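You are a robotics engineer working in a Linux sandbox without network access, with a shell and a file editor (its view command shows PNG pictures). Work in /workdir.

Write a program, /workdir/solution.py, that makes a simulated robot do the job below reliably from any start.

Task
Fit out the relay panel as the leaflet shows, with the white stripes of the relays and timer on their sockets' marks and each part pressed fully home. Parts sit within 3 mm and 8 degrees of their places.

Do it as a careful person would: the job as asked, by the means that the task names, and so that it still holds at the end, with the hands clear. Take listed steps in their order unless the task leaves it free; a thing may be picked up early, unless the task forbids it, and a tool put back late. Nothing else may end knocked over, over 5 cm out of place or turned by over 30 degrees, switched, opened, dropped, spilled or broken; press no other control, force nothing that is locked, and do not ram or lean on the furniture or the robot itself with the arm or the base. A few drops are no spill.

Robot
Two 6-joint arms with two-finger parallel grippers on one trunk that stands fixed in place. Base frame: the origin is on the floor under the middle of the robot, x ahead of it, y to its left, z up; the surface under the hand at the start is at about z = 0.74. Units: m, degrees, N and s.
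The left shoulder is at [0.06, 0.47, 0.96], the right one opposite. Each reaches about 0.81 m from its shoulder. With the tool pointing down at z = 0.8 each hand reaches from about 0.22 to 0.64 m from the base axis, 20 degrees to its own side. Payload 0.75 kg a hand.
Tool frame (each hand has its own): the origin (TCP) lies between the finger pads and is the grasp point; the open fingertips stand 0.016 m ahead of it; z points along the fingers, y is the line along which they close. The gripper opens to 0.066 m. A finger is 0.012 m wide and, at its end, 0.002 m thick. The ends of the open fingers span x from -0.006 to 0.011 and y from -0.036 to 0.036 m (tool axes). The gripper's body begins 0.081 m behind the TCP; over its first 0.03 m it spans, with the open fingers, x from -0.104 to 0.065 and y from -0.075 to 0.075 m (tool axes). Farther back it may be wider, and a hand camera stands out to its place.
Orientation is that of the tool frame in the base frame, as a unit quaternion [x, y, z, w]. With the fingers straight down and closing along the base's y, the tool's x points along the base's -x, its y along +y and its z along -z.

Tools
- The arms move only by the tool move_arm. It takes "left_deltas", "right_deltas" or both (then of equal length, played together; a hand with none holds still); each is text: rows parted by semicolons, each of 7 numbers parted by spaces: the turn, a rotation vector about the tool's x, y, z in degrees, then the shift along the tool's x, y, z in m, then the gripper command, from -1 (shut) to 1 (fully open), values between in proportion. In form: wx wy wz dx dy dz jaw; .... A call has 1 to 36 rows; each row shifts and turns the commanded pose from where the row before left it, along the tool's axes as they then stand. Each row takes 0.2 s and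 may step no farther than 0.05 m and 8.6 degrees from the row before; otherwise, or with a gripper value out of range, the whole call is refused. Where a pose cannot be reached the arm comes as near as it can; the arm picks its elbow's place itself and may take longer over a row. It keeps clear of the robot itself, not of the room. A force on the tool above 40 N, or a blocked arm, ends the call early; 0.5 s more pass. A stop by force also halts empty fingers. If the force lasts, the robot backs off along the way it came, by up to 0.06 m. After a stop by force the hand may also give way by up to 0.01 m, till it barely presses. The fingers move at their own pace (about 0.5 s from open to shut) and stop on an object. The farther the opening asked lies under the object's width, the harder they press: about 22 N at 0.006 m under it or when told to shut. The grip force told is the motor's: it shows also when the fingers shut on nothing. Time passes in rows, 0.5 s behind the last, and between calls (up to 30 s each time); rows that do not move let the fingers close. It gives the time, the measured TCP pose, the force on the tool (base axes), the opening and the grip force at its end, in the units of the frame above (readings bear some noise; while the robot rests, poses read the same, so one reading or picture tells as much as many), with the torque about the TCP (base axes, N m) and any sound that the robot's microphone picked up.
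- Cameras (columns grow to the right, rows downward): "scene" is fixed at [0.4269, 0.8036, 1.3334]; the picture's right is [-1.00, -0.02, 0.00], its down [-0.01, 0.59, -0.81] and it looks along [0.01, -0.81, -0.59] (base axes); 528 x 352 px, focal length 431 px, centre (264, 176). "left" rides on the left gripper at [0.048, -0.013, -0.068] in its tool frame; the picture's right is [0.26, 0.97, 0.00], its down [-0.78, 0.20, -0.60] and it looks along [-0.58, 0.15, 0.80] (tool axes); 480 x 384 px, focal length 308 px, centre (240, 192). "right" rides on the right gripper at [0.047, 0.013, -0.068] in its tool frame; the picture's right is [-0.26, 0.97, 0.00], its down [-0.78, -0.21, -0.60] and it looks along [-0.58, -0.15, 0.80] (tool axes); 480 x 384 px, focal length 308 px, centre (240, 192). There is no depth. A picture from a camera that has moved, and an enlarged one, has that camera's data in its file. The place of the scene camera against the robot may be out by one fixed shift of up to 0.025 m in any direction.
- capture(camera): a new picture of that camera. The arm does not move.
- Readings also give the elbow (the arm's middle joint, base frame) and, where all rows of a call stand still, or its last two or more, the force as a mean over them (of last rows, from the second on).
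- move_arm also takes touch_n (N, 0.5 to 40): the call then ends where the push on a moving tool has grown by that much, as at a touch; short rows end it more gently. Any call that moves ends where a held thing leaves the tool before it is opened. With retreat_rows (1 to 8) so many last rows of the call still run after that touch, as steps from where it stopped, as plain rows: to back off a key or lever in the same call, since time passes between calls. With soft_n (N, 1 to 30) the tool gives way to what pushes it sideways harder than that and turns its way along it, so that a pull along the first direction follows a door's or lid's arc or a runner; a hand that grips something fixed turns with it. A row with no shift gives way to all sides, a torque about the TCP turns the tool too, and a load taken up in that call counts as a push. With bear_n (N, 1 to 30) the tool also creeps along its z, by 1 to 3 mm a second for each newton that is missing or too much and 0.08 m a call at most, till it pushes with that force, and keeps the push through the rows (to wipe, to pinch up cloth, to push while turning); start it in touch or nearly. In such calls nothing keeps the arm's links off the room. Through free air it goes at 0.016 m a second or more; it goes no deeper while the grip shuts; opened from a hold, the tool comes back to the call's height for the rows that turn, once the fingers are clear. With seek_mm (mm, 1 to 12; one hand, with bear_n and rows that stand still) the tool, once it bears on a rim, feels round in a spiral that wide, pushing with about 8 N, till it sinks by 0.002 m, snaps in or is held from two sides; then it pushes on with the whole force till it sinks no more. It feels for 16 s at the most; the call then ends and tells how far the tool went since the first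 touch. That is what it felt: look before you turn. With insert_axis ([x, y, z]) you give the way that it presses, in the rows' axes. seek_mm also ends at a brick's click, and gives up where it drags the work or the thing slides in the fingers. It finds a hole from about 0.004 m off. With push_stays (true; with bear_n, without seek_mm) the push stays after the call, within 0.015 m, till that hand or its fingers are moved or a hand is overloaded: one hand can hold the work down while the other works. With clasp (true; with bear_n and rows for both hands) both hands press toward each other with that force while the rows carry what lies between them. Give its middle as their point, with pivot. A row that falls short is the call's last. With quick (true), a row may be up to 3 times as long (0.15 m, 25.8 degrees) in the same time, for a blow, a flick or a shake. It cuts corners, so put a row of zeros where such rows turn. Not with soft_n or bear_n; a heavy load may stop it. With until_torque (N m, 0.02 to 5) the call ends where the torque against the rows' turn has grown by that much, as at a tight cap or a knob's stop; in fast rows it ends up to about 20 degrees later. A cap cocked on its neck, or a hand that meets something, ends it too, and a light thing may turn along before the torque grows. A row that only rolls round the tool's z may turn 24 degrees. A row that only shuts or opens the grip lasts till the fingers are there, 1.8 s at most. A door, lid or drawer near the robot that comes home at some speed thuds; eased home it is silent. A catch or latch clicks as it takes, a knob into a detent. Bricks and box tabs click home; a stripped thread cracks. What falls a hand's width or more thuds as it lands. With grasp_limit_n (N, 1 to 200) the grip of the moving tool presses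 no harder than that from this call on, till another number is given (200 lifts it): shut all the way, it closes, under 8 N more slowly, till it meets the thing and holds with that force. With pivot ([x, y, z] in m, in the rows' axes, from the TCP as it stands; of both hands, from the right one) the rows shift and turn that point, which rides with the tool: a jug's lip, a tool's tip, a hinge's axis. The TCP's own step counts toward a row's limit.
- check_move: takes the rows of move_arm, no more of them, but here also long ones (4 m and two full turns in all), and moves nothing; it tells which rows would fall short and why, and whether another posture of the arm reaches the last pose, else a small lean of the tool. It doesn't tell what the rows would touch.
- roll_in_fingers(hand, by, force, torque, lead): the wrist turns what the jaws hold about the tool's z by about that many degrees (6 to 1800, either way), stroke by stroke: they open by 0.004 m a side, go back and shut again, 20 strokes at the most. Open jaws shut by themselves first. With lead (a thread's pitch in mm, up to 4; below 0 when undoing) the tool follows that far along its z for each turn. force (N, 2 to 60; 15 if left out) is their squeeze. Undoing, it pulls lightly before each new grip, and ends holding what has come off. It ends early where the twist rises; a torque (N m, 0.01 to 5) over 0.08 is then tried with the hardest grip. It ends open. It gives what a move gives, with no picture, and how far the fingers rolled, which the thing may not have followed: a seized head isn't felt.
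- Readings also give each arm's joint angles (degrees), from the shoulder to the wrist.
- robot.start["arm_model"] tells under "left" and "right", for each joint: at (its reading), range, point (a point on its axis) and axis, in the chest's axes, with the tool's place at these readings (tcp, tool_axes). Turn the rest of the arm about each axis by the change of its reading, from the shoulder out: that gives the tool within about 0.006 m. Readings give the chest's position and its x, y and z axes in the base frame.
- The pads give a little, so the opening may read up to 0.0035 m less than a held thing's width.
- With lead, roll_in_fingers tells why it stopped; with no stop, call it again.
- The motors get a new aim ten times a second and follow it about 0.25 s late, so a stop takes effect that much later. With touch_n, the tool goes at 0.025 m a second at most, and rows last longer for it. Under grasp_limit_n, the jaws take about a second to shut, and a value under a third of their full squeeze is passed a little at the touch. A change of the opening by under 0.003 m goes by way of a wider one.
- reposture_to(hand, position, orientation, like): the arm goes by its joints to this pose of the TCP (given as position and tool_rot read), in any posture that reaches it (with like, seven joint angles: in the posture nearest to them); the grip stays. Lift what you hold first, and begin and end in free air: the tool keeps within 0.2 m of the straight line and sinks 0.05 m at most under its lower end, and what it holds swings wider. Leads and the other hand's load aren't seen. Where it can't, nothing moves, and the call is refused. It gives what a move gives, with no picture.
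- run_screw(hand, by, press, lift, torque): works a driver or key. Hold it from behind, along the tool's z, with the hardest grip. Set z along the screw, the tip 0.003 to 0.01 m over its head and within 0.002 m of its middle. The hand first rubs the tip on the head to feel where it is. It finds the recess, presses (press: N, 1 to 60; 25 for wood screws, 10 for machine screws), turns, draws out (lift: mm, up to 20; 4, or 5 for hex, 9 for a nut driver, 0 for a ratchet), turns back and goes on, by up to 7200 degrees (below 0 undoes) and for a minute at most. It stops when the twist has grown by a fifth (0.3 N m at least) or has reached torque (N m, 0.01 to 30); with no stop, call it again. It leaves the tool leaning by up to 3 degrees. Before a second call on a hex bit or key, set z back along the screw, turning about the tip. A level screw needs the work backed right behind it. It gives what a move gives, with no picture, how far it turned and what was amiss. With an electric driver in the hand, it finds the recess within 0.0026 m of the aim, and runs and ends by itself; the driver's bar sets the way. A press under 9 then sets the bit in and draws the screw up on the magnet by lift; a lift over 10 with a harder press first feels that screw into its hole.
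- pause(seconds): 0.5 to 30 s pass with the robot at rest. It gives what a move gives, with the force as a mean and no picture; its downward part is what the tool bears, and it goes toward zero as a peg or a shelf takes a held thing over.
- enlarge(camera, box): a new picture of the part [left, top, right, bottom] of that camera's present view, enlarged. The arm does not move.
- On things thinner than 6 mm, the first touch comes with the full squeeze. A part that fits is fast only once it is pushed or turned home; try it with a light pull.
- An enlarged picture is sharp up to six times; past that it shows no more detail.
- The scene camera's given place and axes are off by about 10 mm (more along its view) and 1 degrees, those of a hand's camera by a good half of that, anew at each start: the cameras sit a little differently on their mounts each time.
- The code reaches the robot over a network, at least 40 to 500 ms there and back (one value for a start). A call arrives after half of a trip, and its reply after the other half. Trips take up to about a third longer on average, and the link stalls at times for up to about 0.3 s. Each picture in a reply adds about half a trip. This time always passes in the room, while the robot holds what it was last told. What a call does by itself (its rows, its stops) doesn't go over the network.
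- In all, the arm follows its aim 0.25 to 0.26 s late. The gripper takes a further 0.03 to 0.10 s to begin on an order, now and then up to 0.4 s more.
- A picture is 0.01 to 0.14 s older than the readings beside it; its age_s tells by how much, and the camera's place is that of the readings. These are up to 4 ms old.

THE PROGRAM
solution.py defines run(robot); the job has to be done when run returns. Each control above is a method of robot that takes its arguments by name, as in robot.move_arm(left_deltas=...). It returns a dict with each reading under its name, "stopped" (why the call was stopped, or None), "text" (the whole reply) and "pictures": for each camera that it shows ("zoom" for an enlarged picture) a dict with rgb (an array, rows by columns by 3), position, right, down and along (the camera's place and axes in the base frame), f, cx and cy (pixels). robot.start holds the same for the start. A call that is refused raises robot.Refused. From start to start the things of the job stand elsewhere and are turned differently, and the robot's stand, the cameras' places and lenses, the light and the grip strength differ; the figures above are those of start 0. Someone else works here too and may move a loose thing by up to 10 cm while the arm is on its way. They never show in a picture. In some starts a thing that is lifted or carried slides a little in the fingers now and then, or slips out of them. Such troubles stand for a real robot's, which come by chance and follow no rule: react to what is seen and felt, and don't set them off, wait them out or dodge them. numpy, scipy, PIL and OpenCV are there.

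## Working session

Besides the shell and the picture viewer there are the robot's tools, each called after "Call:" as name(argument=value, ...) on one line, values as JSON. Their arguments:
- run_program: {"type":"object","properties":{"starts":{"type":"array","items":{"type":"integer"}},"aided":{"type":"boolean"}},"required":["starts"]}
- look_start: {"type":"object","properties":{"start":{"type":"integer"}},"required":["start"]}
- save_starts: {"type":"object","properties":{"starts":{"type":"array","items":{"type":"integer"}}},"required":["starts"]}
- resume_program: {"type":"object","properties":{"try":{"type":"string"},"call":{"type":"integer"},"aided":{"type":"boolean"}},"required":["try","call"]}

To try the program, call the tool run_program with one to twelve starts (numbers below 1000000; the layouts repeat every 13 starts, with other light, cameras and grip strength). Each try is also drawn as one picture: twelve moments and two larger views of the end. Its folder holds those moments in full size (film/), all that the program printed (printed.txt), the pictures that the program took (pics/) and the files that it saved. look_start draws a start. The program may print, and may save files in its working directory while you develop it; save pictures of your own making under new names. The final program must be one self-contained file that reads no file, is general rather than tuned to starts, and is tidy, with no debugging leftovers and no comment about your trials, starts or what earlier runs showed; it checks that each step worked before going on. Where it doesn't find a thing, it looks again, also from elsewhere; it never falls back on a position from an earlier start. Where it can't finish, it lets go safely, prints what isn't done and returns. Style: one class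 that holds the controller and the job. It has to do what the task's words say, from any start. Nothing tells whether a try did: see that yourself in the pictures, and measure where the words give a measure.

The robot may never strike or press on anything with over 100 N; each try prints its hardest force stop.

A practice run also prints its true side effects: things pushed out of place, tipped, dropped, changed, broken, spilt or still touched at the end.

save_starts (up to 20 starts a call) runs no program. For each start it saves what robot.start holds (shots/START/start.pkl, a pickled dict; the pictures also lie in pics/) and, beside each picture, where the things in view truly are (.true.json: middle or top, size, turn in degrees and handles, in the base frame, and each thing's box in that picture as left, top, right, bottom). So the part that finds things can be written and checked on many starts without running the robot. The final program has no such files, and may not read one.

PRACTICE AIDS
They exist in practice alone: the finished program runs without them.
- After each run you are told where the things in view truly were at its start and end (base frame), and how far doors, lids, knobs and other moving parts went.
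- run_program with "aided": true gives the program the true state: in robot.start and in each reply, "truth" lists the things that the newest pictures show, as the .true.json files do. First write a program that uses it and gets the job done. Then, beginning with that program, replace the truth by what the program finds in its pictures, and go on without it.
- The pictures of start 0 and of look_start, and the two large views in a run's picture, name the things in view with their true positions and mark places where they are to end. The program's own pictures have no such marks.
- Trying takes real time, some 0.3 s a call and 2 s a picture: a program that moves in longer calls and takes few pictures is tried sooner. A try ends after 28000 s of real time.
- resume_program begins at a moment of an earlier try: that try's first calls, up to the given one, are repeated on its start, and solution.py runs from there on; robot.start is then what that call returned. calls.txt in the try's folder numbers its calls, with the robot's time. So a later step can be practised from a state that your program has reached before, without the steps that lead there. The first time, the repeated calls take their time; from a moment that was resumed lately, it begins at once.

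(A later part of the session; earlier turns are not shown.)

```bash
cd /workdir && cat src/g_control.py
```

```text
# ---------------------------------------------------------------- the controller and the job

class PanelFitter:
    """Drives the two arms and fits out the panel. A step that goes wrong raises RuntimeError and is tried anew."""

    def __init__(self, robot):
        self.robot = robot
        self.reading = robot.start
        self.aim = {hand: self.read_pose(hand) for hand in SIDE}
        self.aim_known = {hand: False for hand in SIDE}
        self.bias = {hand: np.zeros(6) for hand in SIDE}
        self.jaws = {hand: FULL_OPENING for hand in SIDE}
        self.mounts = {hand: inverse(self.aim[hand]) @ camera_of(robot.start["pictures"][hand]) for hand in SIDE}
        self.balance = {hand: np.ones(3, np.float32) for hand in SIDE}
        self.errors = np.zeros(27)
        self.sightings = {hand: [] for hand in SIDE}
        self.station = make_model(STATION, 3)
        self.fixed = bare_map()
        self.clutter = np.full(MAP_SIZE, TABLE + 0.2, np.float32)
        self.seats = []
        self.parts = []
        self.snaps = 0
        self.held = None
        self.at_work = None

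    # ------------------------------------------------------------ what is known

    @property
    def panel(self):
        return panel_pose(self.errors)

    def read_pose(self, hand):
        return pose(Rotation.from_quat(self.reading[hand + "_tool_rot"]).as_matrix(),
                    self.reading[hand + "_position"])

    def opening(self, hand):
        return self.reading[hand + "_opening"]

    def listened(self, reply):
        """Counts the snap of a part going home, if a reply tells of one, and passes the reply on."""
        self.snaps += "snap" in str(reply.get("heard"))
        return reply

    def true_pose(self, hand, told):
        return forward(hand, joints(hand, told) + arm_errors(self.errors, hand)[0])

    def tool(self, hand):
        """Where the tool truly is."""
        return self.true_pose(hand, self.read_pose(hand))

    def heights(self, but=None):
        """Map of all that stands on the bench."""
        return heights_with(np.maximum(self.fixed, self.clutter), others(self.parts, but, self.held))

    # ------------------------------------------------------------ moving

    def order_for(self, hand, tool):
        """The command that brings the tool to a true pose."""
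        angles = joints(hand, tool)
        return forward(hand, angles - arm_errors(self.errors, hand)[0] - droop(angles))

    def play(self, hand, orders, **options):
        """Sends commanded poses as rows, with more rows between those far apart; tells whether all of them ran."""
        poses = [self.aim[hand]]
        for order in orders:
            step = offset(poses[-1], order)
            count = int(max(norm(step[:3]) / 0.045, norm(step[3:]) / np.radians(8))) + 1
            poses += list(between(poses[-1], order, np.arange(1, count + 1) / count))
        for first in range(0, len(poses) - 1, 36):
            chunk = np.array(poses[first:first + 37])
            steps = offset(chunk[:-1], chunk[1:])
            jaw = np.full(len(steps), np.clip(2 * self.jaws[hand] / FULL_OPENING - 1, -1, 1))
            rows = np.c_[np.degrees(steps[:, 3:]), steps[:, :3], jaw]
            text = "; ".join(" ".join(f"{value:.6f}" for value in row) for row in rows)
            self.reading = self.listened(self.robot.move_arm(**{hand + "_deltas": text}, **options))
            self.aim[hand] = chunk[-1]
            if self.reading["stopped"] or "short" in self.reading["text"] or options:
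                self.aim[hand], self.aim_known[hand] = self.read_pose(hand), False
                return False
        return True

    def renew_aim(self, hand):
        """After a stop the commanded pose is known but roughly; this sets it anew, in free air."""
        if self.aim_known[hand]:
            return
        order = self.order_for(hand, self.tool(hand))
        with contextlib.suppress(self.robot.Refused):
            self.reading = self.robot.reposture_to(
                hand=hand, position=order[:3, 3].tolist(), like=self.reading[hand + "_joint angles"],
                orientation=Rotation.from_matrix(order[:3, :3]).as_quat().tolist())
            self.aim[hand], self.aim_known[hand] = order, True

    def set_jaws(self, hand, opening):
        if opening != self.jaws[hand]:
            self.jaws[hand] = opening
            self.play(hand, [self.aim[hand]] * 3)

    def steer(self, hand, path):
        """Moves through true poses, with the correction that the last arrivals called for."""
        bias = self.bias[hand]
        if not self.play(hand, self.order_for(hand, pose(at=bias[:3]) @ np.asarray(path) @ pose(spin(bias[3:])))):
            raise RuntimeError(self.reading["stopped"] or "the arm fell short")

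    def way_to(self, hand, goal):
        """The path to a true pose: up as far as needed, across by the joints, and down."""
        start, shares = self.tool(hand), np.linspace(0, 1, 50)
        points = hand_points(max(self.jaws[hand], self.opening(hand)))
        if self.held and hand == self.at_work:
            points = np.vstack([points, apply(self.held["in_hand"], self.held["kind"]["rough"]["points"])])
        first, last = joints(hand, np.array([start, goal]))
        across = forward(hand, first + (last - first) * shares[:, None])
        heights = self.heights().clip(TABLE + (0.055 if lacking(self.parts) else 0))
        across = shift(z=max(0.035 - headroom(padded(heights, 0.016), across, points).min(), 0)) @ across
        return np.concatenate([between(start, across[0], shares), across, between(across[-1], goal, shares)])

    def travel(self, hand, goal, make_room=True):
        """Takes the tool to a true pose. If the other arm is in the way, the one that is not at work draws back."""
        other = OTHER[hand]
        apart = arms_apart(hand, self.way_to(hand, goal)[55:], self.tool(other)).min()
        if make_room and apart < (0.17 if other == self.at_work else 0.24):
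            self.park(hand if other == self.at_work else other)
        self.bias[hand] = np.zeros(6)
        for _ in range(3):
            self.renew_aim(hand)
            path = paced(self.way_to(hand, goal), 0.025 if self.held and hand == self.at_work else 0.04)
            if self.play(hand, self.order_for(hand, np.array([*path, goal]))):
                return
            if self.reading["stopped"]:
                break
        raise RuntimeError(self.reading["stopped"] or "the arm fell short")

    def park(self, hand):
        if np.abs(joints(hand, self.aim[hand]) - PARKED)[:3].max() > 10:
            self.travel(hand, forward(hand, PARKED), False)

    def rise(self, hand):
        """Lifts the hand, at first in the plane of its fingers; tells whether it could."""
        way = finger_plane(self.tool(hand))
        steps = np.outer([4, 10, 20, 25, 25], way) + np.outer([12, 16, 20, 30, 50], UP)
        return self.play(hand, pose(at=steps * MM) @ self.aim[hand])

    def miss(self, hand, goal, point=PAD, way=UP):
        """How far a point of the tool is from its goal: sideways, as a vector, and along the way."""
        miss = apply(self.tool(hand), point[None])[0] - apply(goal, point[None])[0]
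        return miss - way * (miss @ way), miss @ way

    def settle(self, hand, goal, within, tries, point=PAD, way=UP):
        """Corrects the command, step by step, till a point of the tool rests at its goal or below it."""
        for attempt in range(tries):
            aside, height = self.miss(hand, goal, point, way)
            askew = offset(goal, self.tool(hand))[3:]
            square = norm(askew) < np.radians(1.5) or attempt > 1
            self.note("settle", aside * 1e3, height * 1e3, askew * 57.3)
            if square and norm(aside) < within and height < 0.0012:
                return
            self.bias[hand][:3] -= 0.7 * aside + way * (0.8 * height if height > 0.001 else 0)
            self.bias[hand][3:] -= 0 if square else 0.7 * askew
            self.steer(hand, [goal] * 2)

    # ------------------------------------------------------------ looking

    def look(self, hand, at=None, field=0.15):
        """Takes a picture, if a point is given then of a field that wide round it, and leaves out the fingers."""
        if at is None:
            picture = self.listened(self.robot.capture(camera=hand))["pictures"][hand]
        else:
            whole = make_view(self.robot.start["pictures"][hand], self.tool(hand) @ self.mounts[hand])
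            size = np.array(whole["free"].shape[::-1])
            part = (size * np.clip(field * whole["f"] / norm(whole["camera"][:3, 3] - at) / size[0], 0.17, 1)).round()
            corner = np.clip(pixels(whole, at[None])[0] - part / 2, 0, size - part).round()
            box = [int(value) for value in (*corner, *(corner + part))]
            picture = self.listened(self.robot.enlarge(camera=hand, box=box))["pictures"]["zoom"]
        view = {**make_view(picture, self.mounts[hand]), "hand": hand, "told": self.read_pose(hand)}
        view = self.placed(without(view, [(finger_solids(self.opening(hand)), np.eye(4))], 1.2))
        other = OTHER[hand]
        return without(view, [(hand_solids(self.opening(other)), self.tool(other))] if other == self.at_work else [], 2)

    def placed(self, view):
        """The view with its camera's pose and colour balance as they are known by now."""
        hand = view["hand"]
        camera = self.true_pose(hand, view["told"]) @ nudge(arm_errors(self.errors, hand)[1]) @ self.mounts[hand]
        return {**view, "camera": camera, "balance": self.balance[hand]}

    def aligned(self, view):
        """The view with its camera put right by what it shows of the panel and the holders."""
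        clear = without(view, bodies(self.parts), 1.5)
        if lookup(clear["free"], pixels(view, apply(self.panel, self.station["points"]))).sum() < 250:
            return view
        seen, _, support = refine(self.station, self.panel, [clear], (2.5, 1.5, 0.8, 0.4, 0.25), stiffness(1, 0.3))
        self.note("   aligned", view.get("n"), support, offset(self.panel, seen) * U)
        return {**view, "camera": self.panel @ inverse(seen) @ view["camera"]} if support > 0.5 else view

    def sight_panel(self, view):
        """Finds the panel in a view and improves the calibration by it."""
        hand, rough = view["hand"], rough_panel()
        known = any(self.sightings.values())
        guess = self.panel if known else shift(0.5, 0, TABLE)
        if known and lookup(view["free"], pixels(view, apply(guess, rough["spots"]))).mean() < 0.25:
            return
        if len(self.sightings[hand]) < 6:
            yaws, reach = (np.arange(-9, 10, 3), 0.06) if known else (np.arange(-180, 180, 4), 0.3)
            scores, poses = search(rough, guess @ turn("z", yaws), [view], guess[:3, 3], reach, 0.005)
            near = combined(poses[scores.argmax()], shift(z=np.array([-0.012, 0, 0.012])),
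                            *(turn(axis, [-3, 0, 3]) for axis in "xyz"))
            scores, poses = search(rough, near, [view], near[0, :3, 3], 0.02, 0.003)
            guess = poses[scores.argmax()]
        found, information, support = refine(self.station, guess, [view], (2.5, 2, 1.5, 0.7, 0.3), stiffness(20, 4))
        self.note("sight", hand, support, offset(self.panel, found) * U)
        if support > 0.58:
            camera = inverse(found) @ view["camera"]
            change = carried(inverse(camera))
            spread = change @ np.linalg.inv(information / 20 + stiffness(50, 10)) @ change.T
            scale = np.linalg.cholesky(np.linalg.inv(spread + np.linalg.inv(stiffness(0.4, 0.1)))).T
            self.sightings[hand].append((joints(hand, view["told"]), camera, scale))
            self.errors = calibrate(self.errors, self.mounts, self.sightings)

    def find_panel(self):
        """Measures the cameras' mounts, finds the panel and calibrates each arm on it; gives the views."""
        views = []
        for hand in SIDE:
            self.park(hand)
        for hand, side in SIDE.items():
            told, best = self.mounts[hand], 0
            for reach, bearing in ((0.42, 55), (0.42, 33), (0.3, 45), (0.42, 70), (0.5, 45), (0.36, 20), (0.34, 62)):
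                self.travel(hand, shift(*SHOULDER[hand][:2], 1.03) @ turn("z", -side * bearing) @ shift(reach)
                            @ turn("y", 180))
                if best < 0.7:
                    picture = self.robot.capture(camera=hand)["pictures"][hand]
                    mount, support = find_mount(make_view(picture, told), self.opening(hand))
                    self.note("mount", support, offset(told, mount) * U)
                    if support > best:
                        self.mounts[hand], best = mount, support
                views.append(self.look(hand))
                self.sight_panel(views[-1])
                if len(self.sightings[hand]) >= 2:
                    break
            if not self.sightings[hand]:
                raise RuntimeError("the relay panel is nowhere to be seen")
            for tool in survey_poses(hand, self.panel):
                self.travel(hand, tool)
                views.append(self.look(hand))
                self.sight_panel(views[-1])
            self.balance[hand] = balance_of([self.placed(view) for view in views if view["hand"] == hand], self.panel)
            self.park(hand)
        raise_map(self.fixed, STATION, self.panel)
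        return [self.placed(view) for view in views]

    def survey(self, aside):
        """Views of the whole work place; `aside` shifts the places looked from."""
        views = []
        for hand in SIDE:
            self.park(OTHER[hand])
            self.jaws[hand] = FULL_OPENING
            for tool in survey_poses(hand, self.panel @ shift(aside, SIDE[hand] * abs(aside))):
                self.travel(hand, tool)
                views.append(self.aligned(self.look(hand)))
        return views

    def view_of(self, points, views, field, elevation, distances, but=None):
        """One more view of the points, from another side than these views, by the hand that gets the better one."""
        site, heights = points.mean(0), heights_with(self.fixed, others(self.parts, but))
        shun = [view["camera"][:3, 3] for view in views]
        options = {hand: lookout(hand, self.tool(hand), points, heights, self.clutter, shun, elevation, distances)
                   for hand in SIDE}
        hand = min(SIDE, key=lambda hand: options[hand][0])
        if options[hand][0] == np.inf:
            return []
        if norm(self.tool(OTHER[hand])[:3, 3] - site) < 0.8 * field:
            self.park(OTHER[hand])
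        self.travel(hand, options[hand][1])
        self.set_jaws(hand, FULL_OPENING)
        return [self.aligned(self.look(hand, site, field))]

    def inspect(self, guess, kinds):
        """Looks closely at the supposed place of a part; gives the part that is there, of one of these kinds' shapes."""
        points, views = apply(guess["pose"], guess["kind"]["rough"]["points"]), []
< truncated lines 279-368 >
...=way)
        self.set_jaws(hand, 0)
        lag = offset(goal, self.tool(hand))[:3]
        self.note("shut", self.opening(hand) * 1e3, move["width"] * 1e3, lag * 1e3, self.reading[hand + "_grasp_force"])
        if not -0.006 < self.opening(hand) - move["width"] < 0.005 or lag[2] < -0.007:
            raise RuntimeError("the jaws didn't shut on the part as they should")
        part["in_hand"] = pose(at=lag * [-1, 0, -1]) @ inverse(move["grasp"])
        self.held = part
        self.rise(hand)
        self.check_hold(hand)

    def check_hold(self, hand):
        """Keeps track of the held part, and lets it drop out of the books if it has left the fingers."""
        self.held["pose"] = self.tool(hand) @ self.held["in_hand"]
        if self.opening(hand) < 0.006 or "left the tool" in str(self.reading["stopped"]):
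            self.held = None
            raise RuntimeError("the part slipped out of the fingers")

    def watch(self, hand, frame):
        """Takes the other hand to where it sees, from the side, the held part's foot when that is at this pose."""
        points = apply(frame, self.held["kind"]["rough"]["points"])
        foot = points[np.argsort(points[:, 2])[:len(points) // 2]]
        other, tool = OTHER[hand], frame @ inverse(self.held["in_hand"])
        cost, goal = lookout(other, self.tool(other), foot[::len(foot) // 20], self.heights(), self.clutter,
                             apply(tool, CAMERA[None]), 33, NEAR + (0.6,), (tool, self.opening(hand)))
        if cost < np.inf:
            self.travel(other, goal)
            self.set_jaws(other, FULL_OPENING)
        return cost < np.inf

    def measure(self, hand, watched):
        """Finds how the part lies in the fingers, with this hand's camera and, if it watches, the other's."""
        self.check_hold(hand)
        part, tool = self.held, self.tool(hand)
        kind, views = part["kind"], [self.aligned(self.look(hand))]
        if watched:
            views.append(self.aligned(self.look(OTHER[hand], middle_of(part) - 0.02 * UP, 0.17)))
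        axes = carried(pose(at=-PAD) @ part["in_hand"])
        prior, fits = axes.T @ stiffness((3, 1, 3), (2, 8, 3)) @ axes, []
        for slides, pitches in (([0], [0, -12, 12]), ([0, -0.006, 0.006], [0, -15, 15, -30, 30, -50, 50])):
            for start in combined(tool @ pose(at=PAD), shift(np.array(slides)), shift(z=np.array(slides)),
                                  turn("y", pitches), pose(at=-PAD) @ part["in_hand"]):
                frame = refine(kind["rough"], start, views, (2.5, 1.5, 0.8), prior)[0]
                frame, _, support = refine(kind["fine"], frame, views, (0.6, 0.3), prior)
                fits.append((support - 2 * norm(offset(part["pose"], frame)[:3]), frame))
            support, frame = max(fits, key=lambda fit: fit[0])
            if support > 0.6:
                break
        self.seen("measure", {**part, "pose": frame, "outline": support}, views, part)
        if support > 0.45:
            part.update(with_stripe({**part, "pose": frame}, views))
            part["in_hand"] = inverse(tool) @ part["pose"]

    def destination(self, move, failed, aimed_at):
        """Where the held part best goes, as it now lies in the hand: to its seat, or to a rest on the way."""
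        part, places, costs = move["part"], move["rests"], move["onward"].clip(0, 60)
        if move["seated"]:
            seats = alike(part["kind"], move["seated"]["pose"])
            places, costs = np.concatenate([places, seats]), np.r_[costs, np.zeros(len(seats))]
        tools, opening = places @ inverse(part["in_hand"]), move["width"] + RELEASE
        costs = costs + np.min([effort(move["hand"], move["margins"], shift(z=lift * MM) @ tools, opening) + lift
                                for lift in (0, 2, 5, 12)], 0)
        for place, extra in [(place, 3) for place in failed] + [(place, -1.5) for place in aimed_at]:
            costs += extra * (np.abs(places - place).max((1, 2)) < 0.6) * (norm(places[:, :3, 3] - place[:3, 3]) < 0.01)
        self.note("dest", costs.min(), costs.argmin() >= len(move["rests"]))
        if costs.min() == np.inf:
            raise RuntimeError("the part lies badly in the fingers")
        return {"kind": part["kind"], "pose": places[costs.argmin()], "home": costs.argmin() >= len(move["rests"])}

    def deliver(self, move):
        """Brings the held part to its seat or its rest and lets go of it."""
        hand, part, failed, aimed_at = move["hand"], move["part"], [], []
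        for _ in range(7):
            target = self.destination(move, failed, aimed_at)
            entry = ENTRY[part["kind"]["shape"]] if lowest(part["kind"], target["pose"]) > TABLE + MM else 0
            self.travel(hand, shift(z=entry + 0.038) @ target["pose"] @ inverse(part["in_hand"]))
            self.check_hold(hand)
            watched = self.watch(hand, shift(z=entry + 0.01) @ target["pose"])
            self.measure(hand, watched)
            aimed_at = [target["pose"]]
            target = self.destination(move, failed, aimed_at)
            above = shift(z=entry + 0.008) @ target["pose"]
            change = offset(self.tool(hand), above @ inverse(part["in_hand"]))
            if norm(change[:3]) > 0.06 or norm(change[3:]) > np.radians(20):
                continue
            self.steer(hand, shift(z=np.array([30, 24, 14, 6, 0, 0]) * MM) @ above @ inverse(part["in_hand"]))
            self.settle(hand, above @ inverse(part["in_hand"]), 0.002, 3, part["in_hand"][:3, 3])
            if self.insert(hand, target, watched) if entry else self.set_down(hand, target):
                self.let_go(hand)
                return
            failed.append(target["pose"])
            self.rise(hand)
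        raise RuntimeError("the part doesn't go in")

    def set_down(self, hand, target):
        """Lowers the held part on to the bench."""
        goal = target["pose"] @ inverse(self.held["in_hand"])
        self.steer(hand, shift(z=np.array([5, 3, 1, 0]) * MM) @ goal)
        self.settle(hand, shift(z=-MM) @ goal, 0.02, 3)
        self.note("set down", self.miss(hand, goal)[1] * 1e3)
        return True

    def insert(self, hand, target, watched):
        """Feels the held part into its hole and, at its seat, pushes it home; tells whether it has entered."""
        part, snaps = self.held, self.snaps
        self.measure(hand, watched)
        above = shift(z=ENTRY[part["kind"]["shape"]] + 0.008) @ target["pose"]
        self.settle(hand, above @ inverse(part["in_hand"]), 0.0012, 4, part["in_hand"][:3, 3])
        self.note("pre", offset(target["pose"], self.tool(hand) @ part["in_hand"]) * U)
        self.play(hand, [self.aim[hand]] * 3, bear_n=18 if target["home"] else 5, seek_mm=4,
                  insert_axis=(-self.tool(hand)[2, :3]).tolist())
        self.note("seek", self.snaps > snaps, offset(target["pose"], self.tool(hand) @ part["in_hand"]) * U)
        if self.snaps > snaps:
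            part["in_hand"] = inverse(self.tool(hand)) @ target["pose"]
        else:
            self.measure(hand, watched)
            if not entered(part, target):
                return False
        if target["home"] and (self.snaps == snaps or part["kind"]["shape"] in ("plug", "relay")):
            self.push(hand, target["pose"] @ inverse(part["in_hand"]), 19)
        part["snapped"] = self.snaps > snaps
        return True

    def push(self, hand, goal, most):
        """Pushes straight down toward a pose, with up to `most` newtons, and eases off again."""
        drift = np.zeros(3)
        for depth in np.arange(4, 80, 5) * MM:
            aside, height = self.miss(hand, goal)
            drift -= 0.4 * aside
            order = self.order_for(hand, pose(at=drift) @ pushing(hand, shift(z=height) @ goal, depth))
            ran = self.play(hand, [order] * 2)
            self.note("  push", depth * 1e3, aside[:2] * 1e3, height * 1e3, self.reading[hand + "_wrist_force"], False)
            if not ran or height < -0.004 or self.reading[hand + "_wrist_force"][2] > most:
                break
        self.bias[hand] = np.zeros(6)
        self.play(hand, [self.order_for(hand, self.tool(hand))] * 2)

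    def let_go(self, hand):
        """Opens the jaws and lifts the hand off the part."""
        part, tool = self.held, self.tool(hand)
        part["pose"], self.held = tool @ part["in_hand"], None
        self.set_jaws(hand, self.widest(tool, self.opening(hand) + 0.002 + RELEASE, part))
        self.rise(hand)

    def poise(self, hand, touch):
        """Brings the shut fingertips to rest just over a pose; gives that pose as put right by sight of the panel."""
        self.at_work = hand
        self.travel(hand, shift(z=0.04 + max(-headroom(self.heights(), touch, hand_points(FULL_OPENING)), 0)) @ touch)
        self.set_jaws(hand, 0)
        view = self.look(hand)
        touch = view["camera"] @ inverse(self.aligned(view)["camera"]) @ touch
        self.steer(hand, shift(z=np.array([40, 32, 22, 14, 9, 9]) * MM) @ touch)
        self.settle(hand, shift(z=0.009) @ touch, 0.0012, 4, TIP)
        return touch

    def drag(self, part):
        """Drags a part that no grasp reaches to a better place, with the shut fingertips on its top."""
        hand, path = drag_plan(part, self.heights(part))
        self.note("drag", hand, path[0, :3, 3] * 1e3, path[-1, :3, 3] * 1e3)
        path = self.poise(hand, path[0]) @ inverse(path[0]) @ path
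        start = self.tool(hand)[:3, 3]
        for goal in path[:0:-3][::-1]:
            way = np.outer(np.r_[np.zeros(6), np.linspace(0, 1, 9), 1], -self.miss(hand, goal, TIP)[0])
            self.play(hand, pose(at=way) @ self.aim[hand], bear_n=2, insert_axis=(-self.tool(hand)[2, :3]).tolist())
            self.note("  dragged", (self.tool(hand) - goal)[:3, 3] * 1e3, self.reading[hand + "_wrist_force"])
            if self.reading["stopped"] or norm(self.miss(hand, goal, TIP)[0]) > 0.012:
                break
        part["pose"] = pose(at=(self.tool(hand)[:3, 3] - start) * [1, 1, 0]) @ part["pose"]
        self.rise(hand)

    def press(self, part, seated):
        """Presses a part that stands in its seat home, with the shut fingertips."""
        hand, goal = press_plan(seated, margins_of(self.heights(part)))
        touch, snaps = self.poise(hand, pose(at=middle_of(part) - middle_of(seated)) @ goal), self.snaps
        self.steer(hand, shift(z=np.array([6, 4, 3, 3]) * MM) @ touch)
        self.push(hand, pose(at=middle_of(seated) - middle_of(part)) @ touch, 23)
        part["snapped"] = part.get("snapped") or self.snaps > snaps
        self.rise(hand)

    def recover(self, move):
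        """After a mishap: puts back what is still held, frees the fingers and lifts the hand."""
        hand = self.at_work
        if hand is None:
            return
        if self.held:
            with contextlib.suppress(RuntimeError):
                self.check_hold(hand)
                self.rise(hand)
                self.travel(hand, shift(z=0.04) @ move["tool"])
                self.steer(hand, shift(z=np.array([30, 20, 12, 6, 3, 3]) * MM) @ move["tool"])
        if self.held:
            self.let_go(hand)
        else:
            self.set_jaws(hand, min(max(self.jaws[hand], self.opening(hand) + PLAY), FULL_OPENING))
            self.rise(hand)

    # ------------------------------------------------------------ the job

    def is_home(self, part, seated):
        """Whether a part that has entered its seat is right down in it, by sight and by its snap or by pressing."""
        _, height, degrees = off_seat(part, seated)
        self.note("off seat", _ * 1e3, height * 1e3, degrees, part.get("snapped"))
        if part.get("presses"):
            return degrees < 7 and height < (0.002 if part.get("snapped") else 0.0014)
        return degrees < 7 and height < 0.001 and part.get("snapped")

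    def step(self, to_do, attempt):
        """Does one thing toward filling the first of these seats; tells whether that seat is now done."""
        seated, move = to_do[0], None
        loose = [part for part in self.parts if part["kind"] is seated["kind"] and not part.get("home")]
        if not loose:
            self.map_bench(self.survey(0.03 * (attempt % 3 - 1)))
            return False
        part = next((part for part in loose if entered(part, seated)), None)
        if part and self.is_home(part, seated):
            part.update(seated)
            raise_map(self.fixed, part["kind"]["solids"], part["pose"])
            return True
        try:
            if part and part.get("presses", 0) < 3:
                part["presses"] = part.get("presses", 0) + 1
                self.press(part, seated)
            else:
                move = next_move(to_do, self.parts, np.maximum(self.fixed, self.clutter), self.panel)
                part = move["part"]
                self.note("==== MOVE", part["kind"]["colour"], part["kind"]["shape"], move["cost"], move.get("hand"), middle_of(part))
                part.update(moves=part.get("moves", 0) + 1, presses=0, snapped=False)
                if move["cost"] == np.inf:
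                    self.drag(part)
                else:
                    self.at_work = move["hand"]
                    self.take(move)
                    self.deliver(move)
                part["failed"] = []
        except RuntimeError as mishap:
            print(f"{part['kind']['colour']} {part['kind']['shape']}: {mishap}")
            self.note("MISHAP", mishap)
            if move and "tool" in move:
                part.setdefault("failed", []).append(move["tool"])
            self.recover(move)
        self.at_work = None
        self.follow(part)
        return False

    def work(self, to_do):
        """Fills these seats, one after the other."""
        for index in range(len(to_do)):
            for attempt in range(14):
                with contextlib.suppress(RuntimeError):
                    if self.step(to_do[index:], attempt):
                        break

    def fit_out(self):
        """Does the whole job, and prints what is left undone."""
        try:
            self.map_bench(self.find_panel())
            self.seats = [{"kind": kind, "pose": self.panel @ seat, "home": True} for kind, seat in steps_of_job()]
            if lacking(self.parts):
                self.map_bench(self.survey(0.03))
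            self.work(self.seats)
        except (RuntimeError, self.robot.Refused) as trouble:
            print("Stopped:", trouble)
        for hand in SIDE:
            with contextlib.suppress(RuntimeError, self.robot.Refused):
                self.park(hand)
        names = [f"{kind['colour']} {kind['shape']}" for kind in lacking([one for one in self.parts if one.get("home")])]
        print("Not fitted: " + ", ".join(names) if names else "All parts are fitted.")

    def note(self, *words):
        pass

    def seen(self, *things):
        pass


def run(robot):
    PanelFitter(robot).fit_out()
```

```bash
cd /workdir && sed -n 275,372p src/g_control.py
```

```text
    def inspect(self, guess, kinds):
        """Looks closely at the supposed place of a part; gives the part that is there, of one of these kinds' shapes."""
        points, views = apply(guess["pose"], guess["kind"]["rough"]["points"]), []
        for elevation in (60, 42):
            views += self.view_of(points[::len(points) // 20], views, 0.15, elevation, NEAR, guess)
        if not views:
            return None
        known = others(self.parts, guess)
        for fit in (fit_in_seat(seated, views) for seated in self.seats if entered(guess, seated)):
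            self.seen("in seat", fit, views, guess)
            if fit["grade"] > 0.55 and fit["outline"] > 0.7 and kind_by_colour(fit, views, known) is fit["kind"]:
                return fit
        best = best_fit(guess, kinds, views, self.fixed, known)
        self.seen("inspect", best, views, guess)
        if best["grade"] < 0.4 or best["outline"] < 0.66:
            return None
        while "stripe" in best and best["stripe"][0] - best["stripe"][1:].max() < 0.5 and len(views) in (2, 3):
            top = apply(best["pose"], np.array([(x, y, 0.054) for x in (-0.012, 0.012) for y in (-0.012, 0.012)]))
            more = self.view_of(top, views, 0.15, 30, NEAR)
            if not more:
                break
            views += more
            best = with_stripe(best, [centred(more[0], best["kind"], best["pose"])])
            self.note("  more", best["stripe"])
        return best

    def take_stock(self, views):
        """Looks in the views for the parts that are lacking, and makes sure of each by a close look."""
        sites, refuted = sites_of(*cast_votes(views), self.fixed), []
        for leaning, own, any_colour, least in ((False, 8, 0, 0.55), (True, 3, 0, 0.55), (False, 16, 25, 0.3),
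                                                (True, 6, 6, 0.3)):
            patience = len(refuted) + 4
            self.note("pass", leaning, own, [kind["colour"] + kind["shape"] for kind in lacking(self.parts)])
            for guess in guesses(lacking(self.parts), sites, views, self.fixed, self.parts, leaning, own, any_colour):
                kinds = lacking(self.parts)
                if (guess["grade"] > least and len(refuted) < patience and any(kind is guess["kind"] for kind in kinds)
                        and not any(overlap(guess, part) for part in self.parts + refuted)):
                    part = self.inspect(guess, kinds)
                    (self.parts if part else refuted).append(part or guess)

    def map_bench(self, views):
        """Finds the parts and the other things on the bench in views of the whole of it."""
        def clutter():
            return clutter_of(views, [(STATION, self.panel)] + bodies(self.parts), heights_with(self.fixed, self.parts))

        self.clutter = clutter()
        self.take_stock(views)
        self.clutter = clutter()

    def follow(self, part):
        """Finds out where a part has got to: at its supposed place, or else round about it."""
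        found = self.inspect(part, [part["kind"]])
        if found:
            part.update(found)
            return
        self.parts, views = others(self.parts, part), []
        around = np.r_[middle_of(part)[:2], TABLE + 0.035] + 0.06 * turn("z", np.arange(0, 360, 45))[:, :3, 0]
        for elevation in (85, 65, 65, 60, 60):
            views += self.view_of(around, views, 0.5, elevation, FAR)
        self.take_stock(views)

    # ------------------------------------------------------------ handling

    def widest(self, tool, opening, but):
        """The opening, made wider where there is room for that."""
        openings = np.minimum(opening + np.array([0.014, 0.007, 0]), FULL_OPENING)
        return openings[crowding(margins_of(self.heights(but))[1:], np.array([tool] * 3), openings).argmin()]

    def take(self, move):
        """Makes sure that the part is still in its place, grips and lifts it."""
        hand, part = move["hand"], move["part"]
        above = shift(z=0.03) @ move["tool"] @ shift(z=-0.04)
        room = headroom(padded(self.heights(), 0.012), above, hand_points(FULL_OPENING))
        self.travel(hand, shift(z=max(0.028 - room, 0)) @ above)
        self.set_jaws(hand, FULL_OPENING)
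        view = self.look(hand, middle_of(part))
        frame, outline = spotted(part, view)
        self.seen("hover", {**part, "pose": frame, "outline": outline}, [view], part)
        if outline < 0.58 or norm(offset(part["pose"], frame)[:3]) > 0.007:
            raise RuntimeError("the part isn't where it was")
        goal = frame @ inverse(part["pose"]) @ move["tool"]
        way = finger_plane(goal)
        self.jaws[hand] = self.widest(move["tool"], move["opening"], part)
        within = 0.0012 if self.jaws[hand] == move["opening"] else 0.002
        top = (apply(frame, part["kind"]["fine"]["corners"]) @ way).max()
        gate = pose(at=way * (top + 0.007 - (apply(goal, hand_points(self.jaws[hand])[:20]) @ way).min())) @ goal
        self.steer(hand, shift(z=np.array([34, 34, 26, 16, 7, 0, 0]) * MM) @ gate)
        self.settle(hand, gate, within, 5, way=way)
        self.steer(hand, between(gate, pose(at=0.004 * way) @ goal, [0.25, 0.5, 0.75, 1, 1]))
        aside, height = self.miss(hand, goal, way=way)
        self.bias[hand][:3] -= 0.7 * aside + way * np.clip(height - 0.004, -0.004, 0)
        self.steer(hand, [goal] * 2)
        self.settle(hand, goal, within, 2, way=way)
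        self.set_jaws(hand, 0)
        lag = offset(goal, self.tool(hand))[:3]
        self.note("shut", self.opening(hand) * 1e3, move["width"] * 1e3, lag * 1e3, self.reading[hand + "_grasp_force"])
        if not -0.006 < self.opening(hand) - move["width"] < 0.005 or lag[2] < -0.007:
```

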